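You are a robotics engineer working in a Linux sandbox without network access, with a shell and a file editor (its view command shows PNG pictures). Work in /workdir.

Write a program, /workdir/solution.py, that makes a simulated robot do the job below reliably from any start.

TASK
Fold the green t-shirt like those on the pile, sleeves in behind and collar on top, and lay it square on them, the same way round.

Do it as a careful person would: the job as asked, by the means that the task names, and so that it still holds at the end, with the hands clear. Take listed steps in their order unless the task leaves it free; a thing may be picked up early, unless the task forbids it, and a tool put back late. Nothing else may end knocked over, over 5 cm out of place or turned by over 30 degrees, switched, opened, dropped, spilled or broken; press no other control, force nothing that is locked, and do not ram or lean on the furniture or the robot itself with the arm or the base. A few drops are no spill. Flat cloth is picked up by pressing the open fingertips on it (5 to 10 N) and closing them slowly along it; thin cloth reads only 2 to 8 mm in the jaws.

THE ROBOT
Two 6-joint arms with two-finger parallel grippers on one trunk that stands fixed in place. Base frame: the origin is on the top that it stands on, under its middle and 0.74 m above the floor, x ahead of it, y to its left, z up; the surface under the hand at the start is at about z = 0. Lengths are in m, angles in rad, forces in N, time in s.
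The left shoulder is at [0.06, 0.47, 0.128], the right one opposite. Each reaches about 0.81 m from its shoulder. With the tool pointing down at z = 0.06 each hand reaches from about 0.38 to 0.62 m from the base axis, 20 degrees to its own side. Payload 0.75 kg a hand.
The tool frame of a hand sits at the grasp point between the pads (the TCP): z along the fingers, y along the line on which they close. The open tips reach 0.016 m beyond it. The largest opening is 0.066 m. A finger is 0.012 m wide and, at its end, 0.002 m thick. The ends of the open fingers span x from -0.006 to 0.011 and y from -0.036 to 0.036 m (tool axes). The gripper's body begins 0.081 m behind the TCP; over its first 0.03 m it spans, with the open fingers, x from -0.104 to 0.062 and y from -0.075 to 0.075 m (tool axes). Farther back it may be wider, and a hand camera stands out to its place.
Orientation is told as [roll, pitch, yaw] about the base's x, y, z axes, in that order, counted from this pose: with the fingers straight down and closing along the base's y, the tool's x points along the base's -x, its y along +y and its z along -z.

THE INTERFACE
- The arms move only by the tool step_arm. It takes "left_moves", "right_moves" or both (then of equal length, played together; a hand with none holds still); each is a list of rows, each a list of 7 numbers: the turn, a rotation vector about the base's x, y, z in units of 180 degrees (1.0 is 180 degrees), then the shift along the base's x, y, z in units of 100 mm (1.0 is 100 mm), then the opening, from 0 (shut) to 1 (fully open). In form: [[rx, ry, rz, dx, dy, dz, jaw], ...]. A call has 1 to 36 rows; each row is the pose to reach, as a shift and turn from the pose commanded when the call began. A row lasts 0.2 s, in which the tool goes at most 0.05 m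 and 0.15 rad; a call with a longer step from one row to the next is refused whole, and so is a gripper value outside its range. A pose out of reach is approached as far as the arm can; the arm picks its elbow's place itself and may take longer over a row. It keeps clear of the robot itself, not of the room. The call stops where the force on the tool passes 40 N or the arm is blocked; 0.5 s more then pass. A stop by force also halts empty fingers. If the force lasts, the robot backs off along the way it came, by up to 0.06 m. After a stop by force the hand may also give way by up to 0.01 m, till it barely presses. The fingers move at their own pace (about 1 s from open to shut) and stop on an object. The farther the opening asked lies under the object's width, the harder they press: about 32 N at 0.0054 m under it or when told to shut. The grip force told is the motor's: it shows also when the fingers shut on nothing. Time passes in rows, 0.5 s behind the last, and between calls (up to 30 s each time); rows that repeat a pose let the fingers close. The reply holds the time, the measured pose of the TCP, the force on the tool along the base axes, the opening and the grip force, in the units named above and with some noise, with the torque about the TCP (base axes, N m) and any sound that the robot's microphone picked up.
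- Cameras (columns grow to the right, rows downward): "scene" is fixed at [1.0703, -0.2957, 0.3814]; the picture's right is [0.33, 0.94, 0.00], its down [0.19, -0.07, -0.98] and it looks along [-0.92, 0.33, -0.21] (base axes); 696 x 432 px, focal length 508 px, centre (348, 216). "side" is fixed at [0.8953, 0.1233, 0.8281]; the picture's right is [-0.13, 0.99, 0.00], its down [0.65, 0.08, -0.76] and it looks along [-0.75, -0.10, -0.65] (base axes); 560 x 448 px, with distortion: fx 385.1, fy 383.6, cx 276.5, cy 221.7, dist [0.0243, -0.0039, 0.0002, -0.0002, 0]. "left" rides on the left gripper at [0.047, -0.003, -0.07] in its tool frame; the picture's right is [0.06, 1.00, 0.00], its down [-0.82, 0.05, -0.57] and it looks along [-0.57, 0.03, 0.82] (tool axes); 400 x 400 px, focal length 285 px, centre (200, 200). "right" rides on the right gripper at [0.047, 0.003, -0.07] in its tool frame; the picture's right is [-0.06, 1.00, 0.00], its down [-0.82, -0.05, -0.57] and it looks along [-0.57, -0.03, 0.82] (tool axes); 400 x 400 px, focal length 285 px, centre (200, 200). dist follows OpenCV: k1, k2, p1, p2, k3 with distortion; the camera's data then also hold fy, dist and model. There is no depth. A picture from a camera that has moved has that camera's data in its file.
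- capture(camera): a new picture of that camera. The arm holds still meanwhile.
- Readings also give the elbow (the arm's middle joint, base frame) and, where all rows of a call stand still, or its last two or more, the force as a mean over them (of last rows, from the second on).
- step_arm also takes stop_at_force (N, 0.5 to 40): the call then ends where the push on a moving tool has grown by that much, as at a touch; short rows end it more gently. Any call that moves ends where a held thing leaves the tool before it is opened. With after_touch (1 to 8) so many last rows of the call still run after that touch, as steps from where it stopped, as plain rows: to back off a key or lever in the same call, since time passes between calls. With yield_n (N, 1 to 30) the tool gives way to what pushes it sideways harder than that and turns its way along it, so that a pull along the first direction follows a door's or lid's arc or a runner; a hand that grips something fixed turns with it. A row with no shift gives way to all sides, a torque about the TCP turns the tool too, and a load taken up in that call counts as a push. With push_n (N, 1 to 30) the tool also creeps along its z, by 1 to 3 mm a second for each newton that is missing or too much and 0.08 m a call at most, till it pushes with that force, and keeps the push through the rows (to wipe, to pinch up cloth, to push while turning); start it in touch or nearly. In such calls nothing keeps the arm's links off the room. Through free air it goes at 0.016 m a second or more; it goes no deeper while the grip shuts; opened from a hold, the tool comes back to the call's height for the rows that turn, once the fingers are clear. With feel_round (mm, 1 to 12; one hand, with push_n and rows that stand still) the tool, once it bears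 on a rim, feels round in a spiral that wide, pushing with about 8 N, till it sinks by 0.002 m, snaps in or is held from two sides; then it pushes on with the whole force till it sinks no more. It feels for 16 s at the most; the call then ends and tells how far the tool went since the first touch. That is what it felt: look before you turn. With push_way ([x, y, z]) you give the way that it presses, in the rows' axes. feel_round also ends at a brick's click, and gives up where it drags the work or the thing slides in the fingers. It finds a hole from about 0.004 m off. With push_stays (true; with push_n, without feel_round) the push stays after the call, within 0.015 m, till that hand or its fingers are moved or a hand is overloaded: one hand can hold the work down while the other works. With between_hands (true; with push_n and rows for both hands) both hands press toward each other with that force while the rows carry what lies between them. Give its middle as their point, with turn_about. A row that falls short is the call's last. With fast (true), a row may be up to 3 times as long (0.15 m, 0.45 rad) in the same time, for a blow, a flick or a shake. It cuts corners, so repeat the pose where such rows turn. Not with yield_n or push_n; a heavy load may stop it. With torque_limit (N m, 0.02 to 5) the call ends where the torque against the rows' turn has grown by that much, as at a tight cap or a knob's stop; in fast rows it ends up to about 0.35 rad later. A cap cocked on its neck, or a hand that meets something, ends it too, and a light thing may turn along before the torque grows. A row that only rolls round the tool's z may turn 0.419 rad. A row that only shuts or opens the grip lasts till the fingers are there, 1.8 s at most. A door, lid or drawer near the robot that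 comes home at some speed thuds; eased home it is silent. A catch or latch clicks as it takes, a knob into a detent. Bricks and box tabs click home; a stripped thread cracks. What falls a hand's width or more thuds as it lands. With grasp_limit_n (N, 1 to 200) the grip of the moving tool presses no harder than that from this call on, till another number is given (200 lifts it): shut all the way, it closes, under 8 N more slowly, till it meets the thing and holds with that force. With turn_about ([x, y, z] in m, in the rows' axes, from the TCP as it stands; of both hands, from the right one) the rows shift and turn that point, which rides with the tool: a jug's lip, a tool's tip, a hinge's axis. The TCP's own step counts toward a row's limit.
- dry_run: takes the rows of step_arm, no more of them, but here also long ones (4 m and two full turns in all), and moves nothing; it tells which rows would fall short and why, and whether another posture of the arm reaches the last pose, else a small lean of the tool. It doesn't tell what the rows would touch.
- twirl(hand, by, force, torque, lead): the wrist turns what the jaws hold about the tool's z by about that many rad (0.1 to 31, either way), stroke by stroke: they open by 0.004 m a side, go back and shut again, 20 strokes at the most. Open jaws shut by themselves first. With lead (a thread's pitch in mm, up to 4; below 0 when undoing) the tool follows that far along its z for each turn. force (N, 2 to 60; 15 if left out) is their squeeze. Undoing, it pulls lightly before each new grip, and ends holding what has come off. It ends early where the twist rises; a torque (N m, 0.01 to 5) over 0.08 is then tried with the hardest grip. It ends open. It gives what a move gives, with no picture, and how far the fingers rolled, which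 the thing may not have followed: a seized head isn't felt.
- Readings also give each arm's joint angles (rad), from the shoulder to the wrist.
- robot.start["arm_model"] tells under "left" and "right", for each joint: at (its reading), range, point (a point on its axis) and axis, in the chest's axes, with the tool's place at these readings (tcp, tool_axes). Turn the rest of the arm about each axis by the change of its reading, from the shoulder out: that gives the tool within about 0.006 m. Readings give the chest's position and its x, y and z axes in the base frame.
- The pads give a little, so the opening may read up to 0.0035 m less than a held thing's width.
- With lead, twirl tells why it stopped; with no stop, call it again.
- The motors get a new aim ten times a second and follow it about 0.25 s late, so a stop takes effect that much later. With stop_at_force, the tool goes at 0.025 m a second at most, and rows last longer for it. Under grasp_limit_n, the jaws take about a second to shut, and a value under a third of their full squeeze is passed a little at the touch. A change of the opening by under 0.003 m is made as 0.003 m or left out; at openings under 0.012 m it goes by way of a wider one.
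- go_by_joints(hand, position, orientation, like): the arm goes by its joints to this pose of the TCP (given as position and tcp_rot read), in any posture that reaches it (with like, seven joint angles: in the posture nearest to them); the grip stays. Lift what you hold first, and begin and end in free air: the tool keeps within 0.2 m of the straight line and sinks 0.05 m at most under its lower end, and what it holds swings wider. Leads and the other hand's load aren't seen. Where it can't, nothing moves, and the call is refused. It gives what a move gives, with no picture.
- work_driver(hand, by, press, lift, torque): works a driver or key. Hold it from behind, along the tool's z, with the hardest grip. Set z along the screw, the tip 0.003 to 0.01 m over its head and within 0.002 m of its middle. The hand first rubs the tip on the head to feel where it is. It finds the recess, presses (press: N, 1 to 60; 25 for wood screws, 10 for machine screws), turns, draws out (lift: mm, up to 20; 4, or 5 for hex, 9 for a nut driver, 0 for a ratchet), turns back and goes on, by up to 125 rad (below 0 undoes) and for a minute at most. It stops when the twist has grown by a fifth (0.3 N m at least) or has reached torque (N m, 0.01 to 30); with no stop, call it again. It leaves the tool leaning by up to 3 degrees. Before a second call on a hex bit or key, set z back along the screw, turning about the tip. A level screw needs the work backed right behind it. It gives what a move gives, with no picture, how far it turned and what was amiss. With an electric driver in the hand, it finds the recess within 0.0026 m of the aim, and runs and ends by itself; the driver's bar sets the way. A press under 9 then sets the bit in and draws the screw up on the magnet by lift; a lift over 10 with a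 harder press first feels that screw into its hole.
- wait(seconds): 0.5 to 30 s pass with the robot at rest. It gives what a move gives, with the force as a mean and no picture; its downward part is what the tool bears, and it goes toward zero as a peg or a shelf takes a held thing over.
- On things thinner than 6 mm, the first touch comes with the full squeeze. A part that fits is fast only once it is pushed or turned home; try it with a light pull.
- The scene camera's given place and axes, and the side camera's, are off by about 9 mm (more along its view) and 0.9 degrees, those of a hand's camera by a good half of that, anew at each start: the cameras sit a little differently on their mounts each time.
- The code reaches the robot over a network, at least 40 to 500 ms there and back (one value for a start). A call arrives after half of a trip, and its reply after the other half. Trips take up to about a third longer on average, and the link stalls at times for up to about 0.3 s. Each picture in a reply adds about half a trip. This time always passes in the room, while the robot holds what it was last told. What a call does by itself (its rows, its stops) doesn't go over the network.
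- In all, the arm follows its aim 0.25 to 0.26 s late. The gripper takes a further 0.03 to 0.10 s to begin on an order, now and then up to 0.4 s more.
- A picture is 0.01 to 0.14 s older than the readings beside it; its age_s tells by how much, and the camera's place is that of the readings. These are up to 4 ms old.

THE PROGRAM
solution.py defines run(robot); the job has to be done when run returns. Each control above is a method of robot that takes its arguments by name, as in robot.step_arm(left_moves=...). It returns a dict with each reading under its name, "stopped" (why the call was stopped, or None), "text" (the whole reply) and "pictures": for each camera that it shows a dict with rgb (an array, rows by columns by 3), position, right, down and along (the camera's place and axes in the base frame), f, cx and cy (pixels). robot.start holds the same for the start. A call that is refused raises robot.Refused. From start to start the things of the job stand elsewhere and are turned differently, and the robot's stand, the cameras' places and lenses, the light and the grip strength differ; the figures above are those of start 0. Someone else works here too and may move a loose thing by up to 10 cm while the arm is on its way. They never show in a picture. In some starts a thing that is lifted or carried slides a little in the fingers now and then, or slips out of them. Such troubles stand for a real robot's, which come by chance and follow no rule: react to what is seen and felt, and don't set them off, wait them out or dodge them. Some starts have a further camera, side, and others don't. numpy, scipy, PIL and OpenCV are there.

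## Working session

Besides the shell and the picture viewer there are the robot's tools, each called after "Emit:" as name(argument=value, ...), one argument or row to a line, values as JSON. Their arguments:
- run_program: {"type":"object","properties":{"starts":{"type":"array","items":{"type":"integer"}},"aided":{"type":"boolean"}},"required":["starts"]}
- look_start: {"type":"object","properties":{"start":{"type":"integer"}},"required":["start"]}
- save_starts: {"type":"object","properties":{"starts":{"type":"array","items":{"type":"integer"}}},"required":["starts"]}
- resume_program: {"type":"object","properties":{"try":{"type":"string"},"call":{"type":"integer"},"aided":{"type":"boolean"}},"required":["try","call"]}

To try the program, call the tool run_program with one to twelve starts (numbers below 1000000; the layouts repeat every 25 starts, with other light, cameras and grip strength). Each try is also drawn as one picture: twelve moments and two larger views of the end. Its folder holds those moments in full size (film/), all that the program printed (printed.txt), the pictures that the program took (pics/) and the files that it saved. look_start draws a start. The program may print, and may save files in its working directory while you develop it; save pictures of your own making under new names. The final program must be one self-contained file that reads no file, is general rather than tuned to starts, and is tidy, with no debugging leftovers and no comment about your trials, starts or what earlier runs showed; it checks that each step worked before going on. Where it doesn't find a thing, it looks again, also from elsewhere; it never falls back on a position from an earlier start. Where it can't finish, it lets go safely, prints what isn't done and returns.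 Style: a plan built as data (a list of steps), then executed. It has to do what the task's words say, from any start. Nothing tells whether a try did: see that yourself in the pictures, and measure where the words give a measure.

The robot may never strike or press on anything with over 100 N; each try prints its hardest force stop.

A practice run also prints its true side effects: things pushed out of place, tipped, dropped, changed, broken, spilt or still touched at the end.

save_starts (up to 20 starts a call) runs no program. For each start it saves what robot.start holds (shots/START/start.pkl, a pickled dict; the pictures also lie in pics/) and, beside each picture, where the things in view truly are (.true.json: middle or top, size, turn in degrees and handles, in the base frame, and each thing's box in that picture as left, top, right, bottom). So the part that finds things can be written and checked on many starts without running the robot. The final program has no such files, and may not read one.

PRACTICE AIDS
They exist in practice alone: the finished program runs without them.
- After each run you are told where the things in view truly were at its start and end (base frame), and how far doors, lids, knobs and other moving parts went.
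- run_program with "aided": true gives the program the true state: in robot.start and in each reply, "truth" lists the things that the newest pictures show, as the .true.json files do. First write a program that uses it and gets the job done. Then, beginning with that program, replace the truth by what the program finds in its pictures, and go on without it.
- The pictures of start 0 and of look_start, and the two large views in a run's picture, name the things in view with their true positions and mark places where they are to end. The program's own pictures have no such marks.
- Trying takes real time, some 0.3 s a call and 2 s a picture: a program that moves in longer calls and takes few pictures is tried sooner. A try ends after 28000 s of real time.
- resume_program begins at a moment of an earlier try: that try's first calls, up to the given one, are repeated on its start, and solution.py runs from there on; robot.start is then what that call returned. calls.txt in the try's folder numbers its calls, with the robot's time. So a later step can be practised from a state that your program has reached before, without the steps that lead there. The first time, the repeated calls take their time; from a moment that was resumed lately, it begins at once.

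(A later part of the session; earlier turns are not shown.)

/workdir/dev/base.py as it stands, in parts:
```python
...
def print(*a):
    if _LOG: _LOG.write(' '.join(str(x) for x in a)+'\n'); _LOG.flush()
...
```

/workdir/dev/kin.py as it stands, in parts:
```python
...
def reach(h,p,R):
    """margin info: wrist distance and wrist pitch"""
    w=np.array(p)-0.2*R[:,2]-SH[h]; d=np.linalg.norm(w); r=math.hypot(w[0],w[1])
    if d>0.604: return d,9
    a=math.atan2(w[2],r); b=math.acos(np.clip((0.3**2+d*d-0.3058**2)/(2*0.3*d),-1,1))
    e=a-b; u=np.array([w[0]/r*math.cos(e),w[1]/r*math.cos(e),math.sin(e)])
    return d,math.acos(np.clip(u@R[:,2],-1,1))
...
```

```bash
cd /workdir; cat > dev/cal3.py <<'E'
import pickle,sys,numpy as np,cv2,json
from scipy.spatial.transform import Rotation as Rot
from scipy.optimize import least_squares
from scipy.sparse import lil_matrix
np.set_printoptions(precision=2,suppress=True,linewidth=200)
def joints(am,q):
    idx=[0,1,3,4,5,6]; P=np.array(am['point'])[idx]+[0,0,0.128]; A=np.array(am['axis'])[idx]; A/=np.linalg.norm(A,axis=1)[:,None]; dq=q-np.array(am['at'])[idx]
    R=np.eye(3); t=np.zeros(3); ps=[];ax=[]
    for p,a,d in zip(P,A,dq):
        ps.append(R@p+t); ax.append(R@a); r=Rot.from_rotvec(a*d).as_matrix(); t=t+R@(p-r@p); R=R@r
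    return np.array(ps),np.array(ax),R@(np.array(am['tcp'])+[0,0,.128])+t
def load(st):
    V,M=pickle.load(open(f'tmp/cal{st}.pkl','rb')); am=pickle.load(open(f'shots/{st}/start.pkl','rb'))['arm_model']
    for v in V:
        v['jp'],v['ja'],t=joints(am[v['h']],v['q']); v['R']=Rot.from_euler('xyz',v['rpy']).as_matrix()@np.diag([-1,1,-1.])
        p=v['p']; v['C']=np.c_[p['right'],p['down'],p['along']]; v['c']=p['position']
    return V,M
def resid(V,M,W,T):
    # W: rotation about the tcp (base frame), T: shift of tcp
    dR=Rot.from_rotvec(W).as_matrix(); C=dR@np.array([v['C'] for v in V]); tcp=np.array([v['tcp'] for v in V])
    c=tcp+T+np.einsum('nij,nj->ni',dR,np.array([v['c'] for v in V])-tcp)
    i=M[:,0].astype(int); j=M[:,1].astype(int); f=V[0]['p']['f']
    def ray(k,u):
        d=np.einsum('nij,nj->ni',C[k],np.c_[(u-199.5)/f,np.ones(len(u))]); return d/np.linalg.norm(d,axis=1)[:,None]
    a=ray(i,M[:,2:4]); b=ray(j,M[:,4:6]); base=c[j]-c[i]
    n=np.cross(a,b); e=(base*n).sum(1); den=np.sqrt((np.cross(base,a)**2).sum(1)+(np.cross(base,b)**2).sum(1))
    nn=(n*n).sum(1); s=(np.cross(base,b)*n).sum(1)/nn; X=c[i]+a*s[:,None]
    return e/den*f,X,np.sqrt(nn)
def models(V):
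    def cross(a,b): return np.cross(a,b)
    out={}
    def stack(fn):
        B=[fn(v) for v in V]; k=B[0].shape[1]; A=np.zeros((len(V),6,2*k))
        for n,v in enumerate(V): o=0 if v['h']=='left' else k; A[n,:,o:o+k]=B[n]
        return A
    tool=lambda v:np.block([[v['R']*0.06,np.zeros((3,3))],[np.zeros((3,3)),v['R']*0.007]])
    J=lambda v:np.r_[v['ja'].T,np.cross(v['ja'],v['tcp']-v['jp']).T]
    def grav(v):
        pts=[(v['jp'][1]+v['jp'][2])/2,(v['jp'][2]+v['jp'][4])/2,v['jp'][4]+0.09*v['R'][:,2]]; ms=[0.8,0.8,0.9]; first=[0,0,1,1,2,2]
        return np.array([sum(m*np.cross(p-v['jp'][k],[0,0,-9.8])@v['ja'][k] for p,m in list(zip(pts,ms))[first[k]:]) for k in range(6)])
    out['tool']=stack(tool)
    out['joint']=stack(lambda v:J(v)*0.04)
    out['both']=stack(lambda v:np.c_[tool(v),J(v)*0.04])
    out['grav']=stack(lambda v:np.c_[tool(v),J(v)*0.04,(J(v)*grav(v)*[0,0.005,0.005,0.03,0.03,0])[:,1:5]])
    out['back']=stack(lambda v:np.c_[tool(v),J(v)*0.04,(J(v)*grav(v)*[0,0.005,0.005,0.03,0.03,0])[:,1:5],(J(v)*np.tanh(grav(v)/0.05)*0.02)[:,3:5]])
    return out
if __name__=='__main__':
  for st in sys.argv[1:]:
    V,M=load(st); print('start',st,'raw',np.median(abs(resid(V,M,np.zeros((44,3)),np.zeros((44,3)))[0])))
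    for name,A in models(V).items():
        def f(x):
            d=A@x; return np.r_[resid(V,M,d[:,:3],d[:,3:])[0],x*2]
        x=least_squares(f,np.zeros(A.shape[2]),loss='soft_l1',f_scale=2).x
        x=least_squares(f,x,loss='cauchy',f_scale=1.5).x
        d=A@x; r,X,sn=resid(V,M,d[:,:3],d[:,3:])
        print(name,'med %.2f p80 %.2f'%(np.median(abs(r)),np.percentile(abs(r),80)),'tcp rms',np.sqrt((d[:,3:]**2).mean(0))*1000,'mean',d[:,3:].mean(0)*1000,'z pct',np.percentile(X[sn>0.3,2],[5,25,50,95])*1000); print('   ',x.reshape(2,-1)[0],'\n   ',x.reshape(2,-1)[1])
E
time python3 dev/cal3.py 0 2 5 7
```

```text
start 0 raw 5.4725539581160225
tool med 3.18 p80 6.23 tcp rms [10.62  6.63 19.28] mean [  7.72  -0.53 -15.34] z pct [-23.18  12.97  48.91 119.33]
    [-0.05  0.54  0.41 -0.84  0.87  0.32] 
    [ 0.46  0.07 -1.67  0.04 -1.31  4.27]
joint med 0.71 p80 1.44 tcp rms [10.53 17.07  9.79] mean [7.04 6.74 2.  ] z pct [ 1.76 14.75 32.53 93.14]
    [-1.42  0.55 -0.23 -1.29  0.94 -0.46] 
    [ 1.04 -0.35 -0.17 -2.96  0.39 -1.16]
both med 0.41 p80 0.94 tcp rms [ 9.24 17.18 11.65] mean [ 5.42 -8.91  1.8 ] z pct [-1.77  9.98 26.59 86.83]
    [-0.07  0.01  0.35 -0.03  0.25  0.62  0.28  0.36 -0.19 -1.29  0.77 -0.25] 
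    [ 0.    0.03 -0.5   0.61  0.13 -1.14 -0.18  0.02 -0.02 -3.05  0.21 -0.3 ]
grav med 0.41 p80 0.93 tcp rms [ 9.5  17.75 11.86] mean [ 5.73 -9.17  0.83] z pct [-2.45  8.83 25.39 86.37]
    [-0.07  0.03  0.36 -0.09  0.22  0.77  0.22  0.34 -0.19 -1.28  0.76 -0.23  0.04  0.08  0.14  0.07] 
    [-0.    0.03 -0.48  0.6   0.14 -1.14 -0.26  0.01  0.09 -3.06  0.19 -0.32  0.02 -0.13  0.05  0.  ]
back med 0.41 p80 0.93 tcp rms [ 9.18 17.25 12.1 ] mean [ 5.55 -8.73  0.58] z pct [-2.72  8.44 25.   86.36]
    [-0.08  0.04  0.35 -0.11  0.21  0.81  0.19  0.33 -0.16 -1.28  0.76 -0.24  0.04  0.05  0.2   0.13 -0.01 -0.01] 
    [-0.    0.04 -0.47  0.59  0.13 -1.13 -0.19  0.01  0.09 -3.06  0.19 -0.33  0.01 -0.16  0.06  0.05  0.   -0.01]
start 2 raw 3.564387382465123
tool med 0.85 p80 2.56 tcp rms [ 3.39  3.52 10.23] mean [-0.28  0.72  8.58] z pct [ 8.21 27.32 34.47 79.77]
    [-0.15  0.   -0.48  0.56  0.23 -0.4 ] 
    [-0.6  -0.1   1.7   0.41 -0.26 -2.11]
joint med 0.74 p80 1.58 tcp rms [4.25 8.4  2.86] mean [ 1.21 -6.79 -1.78] z pct [ 6.59 25.57 30.58 77.6 ]
    [ 0.31  0.15 -0.07 -0.23  0.06  0.96] 
    [-1.6  -0.11  0.18  1.2   0.25  2.  ]
both med 0.38 p80 0.94 tcp rms [4.03 4.01 4.66] mean [-3.33 -1.68  4.09] z pct [ 5.73 30.76 35.6  80.02]
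    [-0.13  0.04 -0.39  0.44  0.23 -0.4   0.2  -0.12  0.02 -0.07 -0.03  0.12] 
    [ 0.09  0.02  0.2   0.49  0.28 -1.07 -0.65 -0.06  0.21  1.16  0.2   1.73]
grav med 0.38 p80 0.92 tcp rms [4.05 3.62 3.66] mean [-3.42 -1.34  2.85] z pct [ 4.31 29.79 34.59 79.13]
    [-0.12  0.06 -0.34  0.4   0.24 -0.29  0.19 -0.17  0.12 -0.06 -0.04  0.19  0.07 -0.05  0.15  0.06] 
    [ 0.1   0.03  0.29  0.49  0.31 -1.01 -0.61  0.04  0.21  1.15  0.21  1.6  -0.05 -0.09  0.1   0.04]
back med 0.38 p80 0.91 tcp rms [4.18 3.74 3.88] mean [-3.52 -1.51  3.08] z pct [ 4.75 30.48 34.98 79.1 ]
    [-0.12  0.06 -0.33  0.4   0.24 -0.29  0.2  -0.17  0.1  -0.06 -0.04  0.2   0.07 -0.03  0.15  0.03 -0.01  0.01] 
    [ 0.1   0.02  1.05  0.49  0.32 -1.05 -0.62  0.01  0.16  1.15  0.21  0.46 -0.04  0.05  0.08 -0.06 -0.    0.02]
start 5 raw 3.623596216340805
tool med 2.55 p80 5.92 tcp rms [18.07 13.81  9.92] mean [10.45  1.31  5.53] z pct [ 3.96 23.9  43.81 88.33]
    [ 0.39 -0.2  -0.43  2.13  0.71 -1.32] 
    [-1.36 -1.29 -1.19  2.13 -3.66  0.63]
joint med 0.85 p80 1.86 tcp rms [ 8.78 12.84  4.47] mean [-7.32 -6.05  0.99] z pct [11.37 37.12 52.45 78.62]
    [ 1.26  0.14 -0.04  0.72 -0.1   0.86] 
    [-0.65 -0.47  0.1   2.19 -0.34 -1.37]
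both med 0.33 p80 0.76 tcp rms [4.   3.47 5.97] mean [-2.11  2.39  4.22] z pct [ 7.22 33.55 44.46 71.85]
    [ 0.12  0.19 -0.57  0.97 -0.12 -0.73 -0.31 -0.14  0.22  0.79 -0.57  0.19] 
    [-0.1  -0.13 -0.69  0.72  0.38 -0.38 -0.55 -0.13  0.01  2.09 -0.53 -0.21]
grav med 0.33 p80 0.76 tcp rms [4.3  3.63 6.12] mean [-2.85  1.78  4.04] z pct [ 6.66 33.37 42.69 69.05]
    [ 0.11  0.18 -0.55  0.98 -0.16 -0.79 -0.07 -0.19  0.16  0.79 -0.55  0.24  0.05  0.19  0.   -0.09] 
    [-0.13 -0.1  -0.72  0.66  0.33 -0.34 -0.56  0.03 -0.3   2.09 -0.52 -0.18 -0.12  0.53  0.11 -0.1 ]
back med 0.33 p80 0.75 tcp rms [4.21 3.77 6.05] mean [-2.69  1.71  3.65] z pct [ 5.86 32.59 41.88 68.13]
    [ 0.11  0.18 -0.54  0.99 -0.16 -0.77 -0.04 -0.18  0.13  0.8  -0.55  0.25  0.04  0.21  0.02 -0.1  -0.01  0.01] 
    [-0.13 -0.09 -0.66  0.63  0.31 -0.27 -0.58  0.07 -0.21  2.09 -0.53 -0.27 -0.15  0.3   0.12  0.09  0.03 -0.04]
start 7 raw 2.212940316867148
tool med 1.24 p80 2.63 tcp rms [2.32 4.2  6.49] mean [-1.71  2.45  2.66] z pct [-12.53  10.39  23.04  82.15]
    [-0.08 -0.13 -0.19  0.9   0.1  -1.21] 
    [ 0.34  0.38  0.97 -0.07  0.39  0.45]
joint med 0.77 p80 1.58 tcp rms [2.99 5.58 3.13] mean [ 2.12 -5.41  1.46] z pct [-4.34 13.19 32.14 81.71]
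    [ 0.23 -0.03 -0.26  0.15 -0.41  0.52] 
    [-0.05  0.33 -0.21 -0.88  0.51  1.77]
both med 0.44 p80 1.03 tcp rms [2.76 3.51 6.94] mean [ 0.41 -2.48  3.39] z pct [-5.09 11.3  32.81 78.1 ]
    [-0.06  0.12 -0.25  0.52 -0.06 -1.15  0.18 -0.08 -0.05  0.2  -0.55  0.12] 
    [ 0.16  0.14  0.87 -0.61  0.35  0.37 -0.14  0.25 -0.24 -0.82  0.55  0.46]
grav med 0.45 p80 1.03 tcp rms [2.95 3.84 7.02] mean [-0.26 -2.77  3.32] z pct [-4.27 11.65 33.49 78.35]
    [-0.06  0.12 -0.23  0.51 -0.05 -1.16  0.19 -0.13 -0.12  0.2  -0.54  0.16  0.04  0.18  0.01 -0.04] 
    [ 0.17  0.15  0.76 -0.64  0.33  0.47 -0.14 -0.01 -0.03 -0.8   0.51  0.64  0.16 -0.15  0.02  0.16]
back med 0.45 p80 1.03 tcp rms [2.97 3.83 7.05] mean [-0.37 -2.72  3.32] z pct [-4.22 11.92 33.59 78.52]
    [-0.06  0.12 -0.24  0.5  -0.05 -1.17  0.18 -0.14 -0.09  0.2  -0.54  0.14  0.04  0.15  0.01 -0.02  0.   -0.01] 
    [ 0.18  0.14  0.83 -0.64  0.34  0.48 -0.13 -0.02 -0.06 -0.79  0.51  0.54  0.16 -0.09  0.    0.13  0.01  0.01]
real	0m12.382s
user	0m24.262s
sys	0m0.143s
```

```bash
mkdir -p /workdir/src; cd /workdir; cat > src/a_kin.py <<'E'
import itertools
import math

import cv2
import numpy as np
from scipy import ndimage
from scipy.optimize import least_squares
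from scipy.spatial.transform import Rotation

# ---------------------------------------------------------------- kinematics

HANDS = ("left", "right")
SIDE = {"left": 1.0, "right": -1.0}
SHOULDER = {h: np.array([0.06, 0.47 * SIDE[h], 0.128]) for h in HANDS}
JOINT_SIGNS = {"left": np.array([-1, 1, 1, -1, 1, -1]), "right": np.ones(6)}
UPPER_ARM, ELBOW_SET, FOREARM, WRIST_TO_TCP = 0.3059, 0.1974, 0.3, 0.2
JOINT_LOW = np.array([-3.0, -1.75, 0.2, -2.9, 0.25, -2.97])
JOINT_HIGH = np.array([3.0, 1.19, 2.9, 2.9, 2.15, 2.97])
FINGERS_DOWN = np.diag([-1.0, 1.0, -1.0])
CAMERA_IN_TOOL, CAMERA_TILT = np.array([0.047, 0.0, -0.07]), 0.609
TIP, MAX_GAP = 0.016, 0.066


class Trouble(Exception):
    """A step did not work out."""


def turn(vector):
    return Rotation.from_rotvec(vector).as_matrix()


def turn_of(matrix):
    return Rotation.from_matrix(matrix).as_rotvec()


def rot_y(a):
    c, s = math.cos(a), math.sin(a)
    return np.array([[c, 0, s], [0, 1, 0], [-s, 0, c]])


def rot_z(a):
    c, s = math.cos(a), math.sin(a)
    return np.array([[c, -s, 0], [s, c, 0], [0, 0, 1]])


def wrap(a):
    return (a + math.pi) % (2 * math.pi) - math.pi


def norm(v):
    return float(np.linalg.norm(v))


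def unit(v):
    return np.asarray(v, float) / max(norm(v), 1e-9)


def heading(v):
    return math.atan2(v[1], v[0])


def towards(a):
    return np.array([math.cos(a), math.sin(a)])


def left_of(v):
    return np.array([-v[1], v[0]])


def at(xy, z):
    return np.array([xy[0], xy[1], z])


def forward(hand, q):
    """Tool position and axes at these joint angles."""
    waist = rot_z(q[0])
    forearm = waist @ rot_y(q[1] + q[2])
    axes = forearm @ rot_z(q[3]) @ rot_y(q[4]) @ rot_z(q[5])
    elbow = SHOULDER[hand] + UPPER_ARM * (waist @ rot_y(q[1] + ELBOW_SET))[:, 2]
    return elbow + FOREARM * forearm[:, 2] + WRIST_TO_TCP * axes[:, 2], axes


def inverse(hand, position, axes):
    """Joint angles for a tool pose; the arm is taken as stretched where the pose is too far."""
    w = position - WRIST_TO_TCP * axes[:, 2] - SHOULDER[hand]
    d = np.clip(norm(w), 0.05, UPPER_ARM + FOREARM - 1e-6)
    lean = math.atan2(norm(w[:2]), w[2])
    upper = lean - math.acos((UPPER_ARM ** 2 + d * d - FOREARM ** 2) / (2 * UPPER_ARM * d))
    fore = lean + math.acos((FOREARM ** 2 + d * d - UPPER_ARM ** 2) / (2 * FOREARM * d))
    m = (rot_z(heading(w)) @ rot_y(fore)).T @ axes
    return np.array([heading(w), upper - ELBOW_SET, fore - upper + ELBOW_SET, math.atan2(m[1, 2], m[0, 2]),
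                     math.acos(np.clip(m[2, 2], -1, 1)), math.atan2(m[2, 1], -m[2, 0])])


def within_limits(q):
    return bool(np.all(q > JOINT_LOW) and np.all(q < JOINT_HIGH)) and q[2] > 0.5


def reachable(hand, position, axes):
    return within_limits(inverse(hand, position, axes))


def outward(hand, position):
    return heading(position[:2] - SHOULDER[hand][:2])


def leaning(hand, position, yaw, lean):
    """Tool axes for this yaw, with the fingers leaning away from the shoulder."""
    out = outward(hand, position)
    return rot_z(out) @ rot_y(-lean) @ rot_z(yaw - out) @ FINGERS_DOWN


def least_lean(hand, position, yaw, start=0.0):
    """The smallest lean from `start` on with which the hand gets there; None if there is none."""
    for lean in np.arange(start, 1.6, 0.02):
        q = inverse(hand, position, leaning(hand, position, yaw, lean))
        if within_limits(np.r_[q[:5], 0.0]):
            return lean
    return None


def looking(camera, target, roll_heading):
    """Tool pose that puts the hand's camera there, aimed at target, the picture's foot to that heading."""
    along = unit(np.asarray(target) - camera)
    down = at(towards(roll_heading), 0.0)
    down = unit(down - along * (along @ down))
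    s, c = math.sin(CAMERA_TILT), math.cos(CAMERA_TILT)
    z, x = c * along - s * down, -s * along - c * down
    axes = np.column_stack([x, np.cross(z, x), z])
    return camera - axes @ CAMERA_IN_TOOL, axes
E
cat > dev/t1.py <<'E'
import pickle
exec(open('src/a_kin.py').read())
np.set_printoptions(precision=4,suppress=True,linewidth=200)
L=pickle.load(open('runs/004_start0/log.pkl','rb'))
E=[]
for e in L:
    if e['tag']=='look':
        for h in HANDS:
            q=np.delete(e[h+'_joint angles'],2)*JOINT_SIGNS[h]; p,R=forward(h,q)
            Rr=Rotation.from_euler('xyz',e[h+'_tcp_rot']).as_matrix()@FINGERS_DOWN
            E.append(np.r_[R.T@(p-e[h+'_position']),turn_of(R@Rr.T),inverse(h,p,R)-q])
E=np.array(E); print(E.mean(0),E.std(0))
E
python3 dev/t1.py
```

```text
[-0.0001 -0.0001  0.0003 -0.0003 -0.0001  0.0002  0.     -0.      0.      0.     -0.      0.    ] [0.0003 0.0004 0.0003 0.0014 0.0014 0.0011 0.     0.     0.     0.     0.     0.    ]
```

```bash
cd /workdir; cat > src/b_cam.py <<'E'


# ------------------------------------------------- hand cameras, calibration

# How far an arm may be off: six joint zeros, then the camera mount's turn and shift.
ERROR_SCALE = np.array([0.02, 0.008, 0.008, 0.06, 0.025, 0.05, 0.008, 0.008, 0.008, 0.004, 0.004, 0.004])
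# What the open fingers hide in a hand camera's picture, as shares of its size.
FINGER_OUTLINES = ([(0, 0.4), (0.27, 0.325), (0.3, 0.42), (0.13, 1), (0, 1)],
                   [(1, 0.4), (0.7, 0.32), (0.68, 0.42), (0.87, 1), (1, 1)])


class View:
    """A hand camera's picture and where it was taken from."""

    def __init__(self, hand, picture, joints):
        self.hand, self.joints, self.rgb = hand, joints, np.asarray(picture["rgb"])
        self.focal, self.centre = picture["f"], np.array([picture["cx"], picture["cy"]]) - 0.5
        tool, tool_axes = forward(hand, joints)
        self.mount = tool_axes.T @ (np.asarray(picture["position"]) - tool)
        self.mount_axes = tool_axes.T @ np.column_stack([picture[k] for k in ("right", "down", "along")])
        self.clear = np.full(self.rgb.shape[:2], 255, np.uint8)
        for outline in FINGER_OUTLINES:
            cv2.fillPoly(self.clear, [np.int32(np.array(outline) * self.clear.shape[::-1])], 0)
        self.correct(np.zeros(12))

    def correct(self, error):
        tool, tool_axes = forward(self.hand, self.joints + error[:6])
        self.position = tool + tool_axes @ (self.mount + error[9:])
        self.axes = tool_axes @ turn(error[6:9]) @ self.mount_axes
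        return self

    def project(self, points):
        local = (points - self.position) @ self.axes
        depth = local[..., 2:]
        return np.where(depth > 0.02, self.centre + self.focal * local[..., :2] / np.maximum(depth, 0.02), -99.0)

    def rays(self, pixels):
        """Directions of these pixels in the camera's own axes."""
        d = np.column_stack([(pixels - self.centre) / self.focal, np.ones(len(pixels))])
        return d / np.linalg.norm(d, axis=1, keepdims=True)


class Grid:
    """A raster on a level plane, seen from above: x grows to the right, y with the row."""

    def __init__(self, low, high, cell):
        self.low, self.cell = np.array(low, float), cell
        self.xy = np.stack(np.meshgrid(np.arange(low[0], high[0], cell), np.arange(low[1], high[1], cell)), -1)
        self.shape = self.xy.shape[:2]

    def points(self, z):
        return np.dstack([self.xy, np.full(self.shape, z)])

    def metres(self, pixels):
        return self.low + np.asarray(pixels, float) * self.cell

    def pixels(self, xy):
        return (np.asarray(xy) - self.low) / self.cell

    def warp(self, view, z):
        """The picture laid on the plane at height z, and where it shows anything of it."""
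        uv = view.project(self.points(z)).astype(np.float32)
        return (cv2.remap(view.rgb, uv, None, cv2.INTER_LINEAR, borderMode=cv2.BORDER_REPLICATE),
                cv2.remap(view.clear, uv, None, cv2.INTER_NEAREST) > 0)


def landmarks(view, grid, z=0.03):
    """Upright SIFT features of the picture as seen from above: places, rays and descriptors."""
    rgb, seen = grid.warp(view, z)
    seen &= np.linalg.norm(grid.points(z) - view.position, axis=-1) < 0.85
    grey = np.uint8(255 * (cv2.cvtColor(rgb, cv2.COLOR_RGB2GRAY) / 255) ** 0.7)
    grey = cv2.GaussianBlur(grey, (0, 0), 1.0)
    sift = cv2.SIFT_create(nfeatures=900, contrastThreshold=0.018)
    found = sift.detect(grey, cv2.erode(np.uint8(seen), np.ones((9, 9), np.uint8)))
    found = list({(round(k.pt[0]), round(k.pt[1])): k for k in found if k.size > 3.5}.values())
    if len(found) < 6:
        return None
    for k in found:
        k.angle = 0
    found, described = sift.compute(grey, found)
    xy = grid.metres([k.pt for k in found])
    rays = view.rays(view.project(np.column_stack([xy, np.full(len(xy), z)])))
    return xy, rays, np.sqrt(described / (described.sum(1, keepdims=True) + 1e-6))


def pair_up(first, second):
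    """Rays to the features that two pictures share."""
    (xy1, rays1, words1), (xy2, rays2, words2) = first, second
    cost = np.sqrt(np.maximum(0, 2 - 2 * words1 @ words2.T))
    cost[np.linalg.norm(xy1[:, None] - xy2[None], axis=-1) > 0.17] = 2
    best, own = cost.argmin(1), np.arange(len(xy1))
    two = np.partition(cost, 1, axis=1)
    good = (two[:, 0] < 0.75 * two[:, 1]) & (two[:, 0] < 0.42) & (cost.argmin(0)[best] == own)
    a, b = own[good], best[good]
    if len(a) >= 6:
        affine, agree = cv2.estimateAffine2D(xy1[a] * 1000, xy2[b] * 1000, ransacReprojThreshold=9)
        if affine is not None and agree.sum() >= 6:
            return np.hstack([rays1[a], rays2[b]])[agree[:, 0] > 0]
    return np.zeros((0, 6))


def calibrate(views):
    """Each arm's errors, from making the rays to shared features meet; also how many rays do meet per arm."""
    grid = Grid((-0.15, -0.72), (0.8, 0.72), 0.0014)
    marks = [landmarks(view, grid) for view in views]
    pairs = [(i, j, *rays) for i, j in itertools.combinations(range(len(views)), 2)
             if marks[i] and marks[j] for rays in pair_up(marks[i], marks[j])]
    if len(pairs) < 30:
        return {hand: np.zeros(12) for hand in HANDS}, 0
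    pairs = np.array(pairs)
    first, second = pairs[:, 0].astype(int), pairs[:, 1].astype(int)

    def errors(x):
        return dict(zip(HANDS, x.reshape(2, 12) * ERROR_SCALE))

    def misses(x):
        error = errors(x)
        axes = np.array([view.correct(error[view.hand]).axes for view in views])
        places = np.array([view.position for view in views])
        a = np.einsum("nij,nj->ni", axes[first], pairs[:, 2:5])
        b = np.einsum("nij,nj->ni", axes[second], pairs[:, 5:8])
        base = places[second] - places[first]
        scale = np.sqrt((np.cross(base, a) ** 2).sum(1) + (np.cross(base, b) ** 2).sum(1)) + 1e-6
        return (base * np.cross(a, b)).sum(1) / scale * views[0].focal

    def softened(x, pixels):
        miss = misses(x)
        return np.r_[np.sign(miss) * pixels * np.sqrt(np.log1p((miss / pixels) ** 2)), 2.0 * x]

    x = np.zeros(24)
    for pixels in (8.0, 3.0, 1.0):
        x = least_squares(softened, x, args=(pixels,), diff_step=None, ftol=1e-4, max_nfev=30).x
    met = np.abs(misses(x)) < 1.5
    hands = np.array([view.hand for view in views])
    return errors(x), min(int((met & ((hands[first] == h) | (hands[second] == h))).sum()) for h in HANDS)
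E
cat > dev/t2.py <<'E'
import pickle,time
exec(open('src/a_kin.py').read()); exec(open('src/b_cam.py').read())
np.set_printoptions(precision=1,suppress=True,linewidth=200)
def tcps(err):
    o=[]
    for h in HANDS:
        for p in ([0.2,0.15,0],[0.5,0.15,0],[0.35,0.45,0.04]):
            p=np.array(p)*[1,SIDE[h],1]; R=leaning(h,p,outward(h,p),0.1); q=inverse(h,p,R); o.append(forward(h,q+err[h][:6])[0]-p)
    return np.array(o)*1000
for st in (0,2,5,7):
    L=pickle.load(open(f'runs/004_start{st}/log.pkl','rb')); V=[]
    for e in L:
        if e['tag']=='look': last=e
        else: h=e['tag'][4:]; V.append(View(h,e['pictures'][h],np.delete(last[h+'_joint angles'],2)*JOINT_SIGNS[h]))
    t=time.time(); err,n=calibrate(V); print(st,n,time.time()-t,np.degrees(err['left'][:9]),err['left'][9:]*1000,np.degrees(err['right'][:9]),err['right'][9:]*1000); T=tcps(err); print(T.ravel())
    for sl in (slice(0,22),slice(22,44)):
        for v in V: v.correct(np.zeros(12))
        e2,n=calibrate(V[sl]); print('   ',n,(tcps(e2)-T).ravel())
E
python3 dev/t2.py
```

```text
0 1388 11.54636549949646 [-0.   0.4 -0.2  2.9  1.7  1.7 -0.2  0.   0. ] [0.6 1.3 3.7] [ 0.   0.2  0.1 -7.2  0.2 -2.3 -0.   0.  -0.1] [ 4.3  1.2 -7.1]
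[  4.2   7.1  -1.7   1.1  10.6  -2.6  -4.2   7.7  -1.2  14.1  -7.6  -1.   12.  -18.8  -1.1   0.1 -17.6  -0.7]
    246 [-0.1  0.9  0.6 -0.2  0.6  1.2 -1.   0.4  0.3  0.3  0.9  1.7  0.5  0.6  2.5  0.7  0.2  1.5]
    231 [-0.3  0.8  0.8 -0.2  0.2  1.5 -1.   0.1  0.3 -0.2 -0.4  0.4 -0.3 -0.2  0.7 -0.5 -0.   0.3]
2 1897 10.934829235076904 [-0.5 -0.1 -0.   0.2 -0.  -1.6 -0.5  0.1 -0. ] [ 2.7  0.9 -2.6] [-0.8  0.   0.4  2.7  0.4  4.5  0.2  0.   0.1] [ 3.6  1.7 -7.5]
[-2.3 -1.5  0.6 -2.1 -3.6  0.9  0.3 -2.1  0.5 -2.5 -3.2 -1.6 -3.  -1.5 -2.  -4.   2.2 -1.7]
    431 [ 0.   0.3 -0.9 -0.1  0.3 -1.4 -0.2  0.1 -0.8 -0.5  1.6  1.3 -0.3  1.8  1.7  1.1  1.   1.3]
    366 [ 2.9  1.2 -0.   2.8  4.  -0.1  0.3  2.7  0.1 -4.6  1.7 -0.9 -4.7  6.  -1.4 -0.5  4.  -0.8]
5 1300 11.586616516113281 [ 0.1 -0.1  0.3 -1.8 -1.3 -2.3  0.4  0.6 -0.1] [ 6.3 -0.1 -5.1] [-1.3 -0.2  0.   4.9 -1.1 -2.7 -0.3 -0.3 -0.1] [ 4.8  2.4 -2.4]
[-2.2 -3.4 -0.1 -0.4 -5.5 -0.1  2.  -4.  -0.4 -0.4  5.1  1.6  2.3  4.6  2.4  4.1  5.2  1.5]
    239 [ 0.8 -1.7  0.6  1.1 -0.7  0.6  1.8 -0.1  0.8  0.7  0.4 -0.3  0.8 -0.2 -0.6  0.7 -0.4 -0.2]
    396 [ 0.1 -1.2  0.1  0.2 -1.  -0.1  1.2 -0.4  0.3 -7.6  2.9 -0.1 -7.9  9.9 -0.1 -0.9  6.8  0. ]
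7 1905 14.235947370529175 [-0.5 -0.1 -0.1 -0.4 -1.3 -1.1 -0.2  0.4 -0. ] [ 3.2 -0.5 -8.1] [-0.4  0.3 -0.2 -1.9  1.1  4.   0.4  0.5  0.1] [-4.9  2.9  1.8]
[ -1.2  -6.9   2.    1.   -8.    2.7   5.4  -3.9   1.9   5.1  -5.6  -1.2   3.1 -10.1  -1.8  -2.5  -7.   -0.8]
    464 [-0.2  0.2 -0.7 -0.3 -0.  -1.1 -0.2 -0.1 -0.6 -1.2  0.3  1.5 -1.2  1.5  2.5 -0.5  1.   1.2]
    373 [ 0.3  0.6 -1.   0.1  0.8 -1.6 -0.3  0.4 -0.9 -4.1  0.5 -1.1 -4.2  4.7 -1.5 -1.3  3.2 -1.2]
```

```bash
cd /workdir; python3 - <<'E'
s=open('src/a_kin.py').read()
s=s[:s.index('def reachable(')]
s+='''def outward(hand, position):
    return heading(position[:2] - SHOULDER[hand][:2])


# A pose is one vector: the TCP's place, the lean of the fingers (the way that they point off
# the plumb line, in rad), the yaw (at 0 the jaws close along y) and the opening in m.
Z, LEAN, YAW, GAP = 2, slice(3, 5), 5, 6


def axes_of(pose):
    return turn([pose[4], -pose[3], 0.0]) @ rot_z(pose[YAW]) @ FINGERS_DOWN


def pose_of(hand, position, axes, gap):
    lean = unit(axes[:2, 2]) * math.acos(np.clip(-axes[2, 2], -1, 1))
    yaw = heading((turn([-lean[1], lean[0], 0.0]) @ axes @ FINGERS_DOWN)[:, 0])
    out = outward(hand, position)
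    return np.r_[position, lean, out + wrap(yaw - out), gap]


def changed(pose, xy=None, z=None, gap=None):
    pose = pose.copy()
    for index, value in ((slice(0, 2), xy), (Z, z), (GAP, gap)):
        if value is not None:
            pose[index] = value
    return pose


def reachable(hand, pose):
    return within_limits(inverse(hand, pose[:3], axes_of(pose)))


def leaning(hand, position, yaw, gap, least=0.0):
    """The pose there whose fingers lean away from the shoulder no more than need be; None out of reach."""
    out = towards(outward(hand, position))
    for lean in np.arange(least, 1.5, 0.02):
        pose = np.r_[position, lean * out, yaw, gap]
        if within_limits(np.r_[inverse(hand, pose[:3], axes_of(pose))[:5], 0.0]):
            return pose
    return None


def looking(hand, camera, target, roll):
    """A pose that aims the hand's camera from there at the target, with the wrist near that roll; or None."""
    along = unit(at(target, 0.0) - camera)
    s, c = math.sin(CAMERA_TILT), math.cos(CAMERA_TILT)
    options = []
    for angle in np.radians(np.arange(0, 360, 6)):
        down = at(towards(angle), 0.0)
        down = unit(down - along * (along @ down))
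        z, x = c * along - s * down, -s * along - c * down
        axes = np.column_stack([x, np.cross(z, x), z])
        position = camera - axes @ CAMERA_IN_TOOL
        q = inverse(hand, position, axes)
        pose = pose_of(hand, position, axes, MAX_GAP)
        if within_limits(q) and abs(q[3]) < 1.4 and (pose[YAW] - outward(hand, position)) * q[5] < 1.0:
            options.append((abs(q[5] - roll), pose))
    return min(options, key=lambda option: option[0])[1] if options else None
'''
open('src/a_kin.py','w').write(s)
E
cat > src/c_rig.py <<'E'


# -------------------------------------------------------------------- motion

class Rig:
    """Both arms, driven in true (calibrated) poses."""

    def __init__(self, robot):
        self.robot, self.reading = robot, robot.start
        self.error = {hand: np.zeros(12) for hand in HANDS}
        self.aim = {}
        for hand in HANDS:
            gap = self.gap(hand)
            self.aim[hand] = pose_of(hand, *self.read(hand), gap if gap > 0.015 else 0.0)

    def read(self, hand):
        """The tool's place and axes as the motors tell them."""
        return (np.array(self.reading[hand + "_position"], float),
                Rotation.from_euler("xyz", self.reading[hand + "_tcp_rot"]).as_matrix() @ FINGERS_DOWN)

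    def joints(self, hand):
        return np.delete(np.array(self.reading[hand + "_joint angles"], float), 2) * JOINT_SIGNS[hand]

    def gap(self, hand):
        return self.reading[hand + "_finger_gap"]

    def shifted(self, hand, position, axes, sign):
        """A read pose turned into the true one (sign 1), or the other way (sign -1)."""
        q = inverse(hand, position, axes)
        (p0, r0), (p1, r1) = forward(hand, q), forward(hand, q + sign * self.error[hand][:6])
        return position + p1 - p0, r1 @ r0.T @ axes

    def order(self, hand, pose):
        return self.shifted(hand, pose[:3], axes_of(pose), -1)

    def where(self, hand):
        """The pose that the hand has truly got to."""
        return pose_of(hand, *self.shifted(hand, *self.read(hand), 1), self.aim[hand][GAP])

    def set_error(self, error):
        orders = {hand: self.order(hand, self.aim[hand]) for hand in HANDS}
        self.error = error
        for hand in HANDS:
            self.aim[hand] = pose_of(hand, *self.shifted(hand, *orders[hand], 1), self.aim[hand][GAP])

    def play(self, rows, **options):
        """Run through these poses, one to a row; returns why the robot stopped, if it did."""
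        for first in range(0, len(next(iter(rows.values()))), 36):
            moves = {}
            for hand, poses in rows.items():
                origin, origin_axes = self.order(hand, self.aim[hand])
                moves[hand + "_moves"] = []
                for pose in poses[first:first + 36]:
                    position, axes = self.order(hand, pose)
                    row = np.r_[turn_of(axes @ origin_axes.T) / math.pi, (position - origin) * 10,
                                np.clip(pose[GAP] / MAX_GAP, 0, 1)]
                    moves[hand + "_moves"].append(row.tolist())
            self.reading = self.robot.step_arm(**moves, **options)
            for hand, poses in rows.items():
                self.aim[hand] = poses[first:first + 36][-1].copy()
                if self.reading["stopped"] or "push_n" in options:
                    self.aim[hand] = self.where(hand)
            if self.reading["stopped"]:
                break
        return self.reading["stopped"]

    def rows(self, tracks, pace, begin=None):
        """Cut the legs between poses into rows of at most `pace` metres, in step for both hands."""
        paces = np.broadcast_to(pace, len(next(iter(tracks.values()))))
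        now = dict(begin or self.aim)
        rows = {hand: [] for hand in tracks}
        for leg, step in enumerate(paces):
            spans = [tracks[hand][leg] - now[hand] for hand in tracks]
            count = max(1, math.ceil(max(max(norm(s[:3]), (norm(s[LEAN]) + abs(s[YAW])) / 3) for s in spans)
                                     / step - 1e-6))
            for hand, span in zip(tracks, spans):
                rows[hand] += [now[hand] + span * (k + 1) / count for k in range(count)]
                now[hand] = tracks[hand][leg]
        return rows

    def move(self, tracks, pace=0.045, **options):
        """Go through each hand's poses in straight legs; pace is one length of row, or one for each leg."""
        if np.max(pace) > 0.046:
            options["fast"] = True
        return self.play(self.rows(tracks, pace), **options)

    def look(self, hand):
        picture = self.robot.capture(camera=hand)["pictures"][hand]
        return View(hand, picture, self.joints(hand)).correct(self.error[hand])
E
cat > dev/t3.py <<'E'
exec(open('src/a_kin.py').read())
np.set_printoptions(precision=2,suppress=True,linewidth=200)
MID=[((0.30,0.14,0.55),(0.30,-0.05),-2.8),((0.42,0.15,0.40),(0.28,0.05),-1.9),((0.22,0.12,0.42),(0.22,0.0),-1.0),((0.24,0.16,0.36),(0.38,0.0),0.0),
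     ((0.36,0.20,0.45),(0.36,0.12),1.0),((0.28,0.10,0.38),(0.15,0.02),1.9),((0.42,0.18,0.52),(0.36,0.05),2.8)]
OUT=[((0.36,0.42,0.52),(0.36,0.36),-2.6),((0.45,0.40,0.38),(0.40,0.45),-1.5),((0.30,0.48,0.36),(0.42,0.38),-0.5),((0.30,0.36,0.36),(0.42,0.42),0.5),
     ((0.42,0.50,0.40),(0.34,0.30),1.5),((0.40,0.36,0.50),(0.42,0.42),2.4),((0.30,0.40,0.55),(0.25,0.15),2.8)]
for c,t,r in MID+OUT:
    p=looking('left',np.array(c),t,r)
    print(c,t,r,p,None if p is None else inverse('left',p[:3],axes_of(p)))
E
python3 dev/t3.py
```

```text
(0.3, 0.14, 0.55) (0.3, -0.05) -2.8 [ 0.3   0.11  0.47  0.22 -0.9   1.94  0.07] [-0.78 -0.09  1.11 -0.45  1.3  -2.79]
(0.42, 0.15, 0.4) (0.28, 0.05) -1.9 [ 0.39  0.13  0.32 -0.52 -0.82  1.26  0.07] [-0.45  0.4   0.99 -0.99  1.77 -1.92]
(0.22, 0.12, 0.42) (0.22, 0.0) -1.0 [ 0.22  0.1   0.34 -0.61 -0.18 -0.19  0.07] [-0.89  0.33  0.87 -0.69  2.09 -1.01]
(0.24, 0.16, 0.36) (0.38, 0.0) 0.0 [ 0.27  0.13  0.29  0.06  0.13 -1.04  0.07] [-1.08  0.23  1.07  0.12  1.92 -0.  ]
(0.36, 0.2, 0.45) (0.36, 0.12) 1.0 [ 0.36  0.19  0.37  0.35  0.32 -2.17  0.07] [-0.98  0.35  0.67  0.56  2.12  1.49]
(0.28, 0.1, 0.38) (0.15, 0.02) 1.9 [ 0.25  0.08  0.3   0.29 -0.2  -3.11  0.07] [-1.19  0.07  1.28  0.19  1.5   1.93]
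(0.42, 0.18, 0.52) (0.36, 0.05) 2.8 [ 0.41  0.16  0.44  0.46 -0.46 -3.48  0.07] [-0.7   0.18  0.73 -0.05  1.58  2.76]
(0.36, 0.42, 0.52) (0.36, 0.36) -2.6 [ 0.36  0.41  0.44  0.5  -0.46  2.55  0.07] [ 0.12 -0.34  1.34 -0.5   1.64 -2.59]
(0.45, 0.4, 0.38) (0.4, 0.45) -1.5 [ 0.44  0.41  0.3  -0.24 -0.47  1.4   0.07] [ 0.07  0.26  1.09 -0.5   2.04 -1.51]
(0.3, 0.48, 0.36) (0.42, 0.38) -0.5 [ 0.32  0.46  0.28 -0.1  -0.73  0.81  0.07] [ 0.4  -0.17  1.75 -0.66  1.91 -0.52]
(0.3, 0.36, 0.36) (0.42, 0.42) 0.5 [ 0.33  0.37  0.28  0.08  0.73 -1.13  0.07] [-0.74 -0.06  1.64  0.63  1.97  0.53]
(0.42, 0.5, 0.4) (0.34, 0.3) 1.5 [ 0.41  0.46  0.33 -0.2   0.15 -1.59  0.07] [-0.09  0.15  1.07  0.16  2.13  1.56]
(0.4, 0.36, 0.5) (0.42, 0.42) 2.4 [ 0.4   0.37  0.42  0.62  0.29 -2.86  0.07] [-0.59 -0.17  1.26  0.58  1.63  2.43]
(0.3, 0.4, 0.55) (0.25, 0.15) 2.8 [ 0.29  0.37  0.47  0.54 -0.44 -3.12  0.07] [-0.17 -0.47  1.3  -0.32  1.68  2.8 ]
```

```bash
cd /workdir; cat > dev/harness.py <<'E'

import time as _time, pickle as _pickle, builtins as _b
np.set_printoptions(precision=3,suppress=True,linewidth=220)
_LOG=open('log.txt','w'); _W0=_time.time(); REC=[]
def print(*a):
    _LOG.write(' '.join(str(x) for x in a)+'\n'); _LOG.flush()
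class Spy:
    def __init__(s,robot):
        s._r=robot; s.start=robot.start; s.Refused=robot.Refused; s.n=0; s.rig=None; s.truth=robot.start.get('truth')
    def __getattr__(s,name):
        def call(**k):
            res=getattr(s._r,name)(**k); s.n+=1
            if res.get('truth'): s.truth=res['truth']
            e={a:b for a,b in res.items() if a not in('text','pictures')}; e.update(call=name,n=s.n,args={a:b for a,b in k.items() if 'moves' not in a}); REC.append(e)
            if name!='capture':
                hs=[h for h in HANDS if h+'_moves' in k]
                print(f"  #{s.n} [{_time.time()-_W0:.0f}s t={res.get('t')}] {name} rows={len(k[hs[0]+'_moves']) if hs else ''} {e['args']} stop={res.get('stopped')}",*[f"| {h[0]} {res[h+'_position']} F{res[h+'_force']} gap {res[h+'_finger_gap']}" for h in hs])
                extra=[l for l in res.get('text','').split('\n') if l and not l.startswith(('t:','left','right','chest'))]
                if extra: print('      TEXT',extra)
            return res
        return call
    def shirt(s):
        t=[x for x in (s.truth or []) if 'green' in x['name']]
        return t[0] if t else None
VIEWS=[]
_look=Rig.look
def _spy_look(self,hand):
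    v=_look(self,hand); VIEWS.append(dict(n=self.robot.n,hand=hand,joints=v.joints,rgb=v.rgb,focal=v.focal,centre=v.centre,mount=v.mount,mount_axes=v.mount_axes,error=self.error[hand].copy(),truth=self.robot.truth)); return v
Rig.look=_spy_look
_play=Rig.play
def _spy_play(self,rows,**o):
    r=_play(self,rows,**o)
    REC[-1]['aim']={h:rows[h][-1] for h in rows}; REC[-1]['where']={h:self.where(h) for h in HANDS}
    print('       off(mm)',*[f"{h[0]} {((self.where(h)-rows[h][-1])[:3]*1000).round(0)} aim {rows[h][-1]}" for h in rows])
    return r
Rig.play=_spy_play
def dump(**k): _pickle.dump(dict(rec=REC,views=VIEWS,**k),open('log.pkl','wb'))
E
cat > src/d_setup.py <<'E'


# Calibration views for the left hand (the right one mirrors them): camera, aim on the table, wrist roll.
INNER_VIEWS = [((0.30, 0.14, 0.55), (0.30, -0.05), -2.8), ((0.42, 0.15, 0.40), (0.28, 0.05), -1.9),
               ((0.22, 0.12, 0.42), (0.22, 0.0), -1.0), ((0.24, 0.16, 0.36), (0.38, 0.0), 0.0),
               ((0.36, 0.20, 0.45), (0.36, 0.12), 1.0), ((0.28, 0.10, 0.38), (0.15, 0.02), 1.9),
               ((0.42, 0.18, 0.52), (0.36, 0.05), 2.8)]
OUTER_VIEWS = [((0.36, 0.42, 0.52), (0.36, 0.36), -2.6), ((0.45, 0.40, 0.38), (0.40, 0.45), -1.5),
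               ((0.30, 0.48, 0.36), (0.42, 0.38), -0.5), ((0.30, 0.36, 0.36), (0.42, 0.42), 0.5),
               ((0.42, 0.50, 0.40), (0.34, 0.30), 1.5), ((0.40, 0.36, 0.50), (0.42, 0.42), 2.4),
               ((0.30, 0.40, 0.55), (0.25, 0.15), 2.8)]


def view_pose(hand, camera, target, roll):
    s = SIDE[hand]
    return looking(hand, np.array(camera) * [1, s, 1], np.array(target) * [1, s], roll * s)


def home(hand, gap=MAX_GAP):
    return np.array([0.33, 0.44 * SIDE[hand], 0.28, 0.0, 0.0, 0.0, gap])


def tour(rig):
    rig.move({hand: [home(hand)] for hand in HANDS}, 0.09)
    stops = list(zip(INNER_VIEWS, OUTER_VIEWS[::-1]))
    stops += [(outer, inner) for inner, outer in stops[::-1]]
    views = []
    for stop in stops:
        poses = {hand: view_pose(hand, *spot) for hand, spot in zip(HANDS, stop)}
        rig.move({hand: [poses[hand]] * 3 for hand in HANDS}, 0.09)
        views += [rig.look(hand) for hand in HANDS]
    return views
E
cat > dev/e3.py <<'E'
def run(robot):
    spy=Spy(robot); rig=Rig(spy); err=None
    try:
        views=tour(rig)
        err,n=calibrate(views); print(n,err); rig.set_error(err)
        for h in HANDS:
            rig.move({k:[home(k)] for k in HANDS},0.09)
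    finally: dump(error=err)
E
cat src/[a-d]_*.py dev/harness.py dev/e3.py > solution.py
```

```text
(no output)
```

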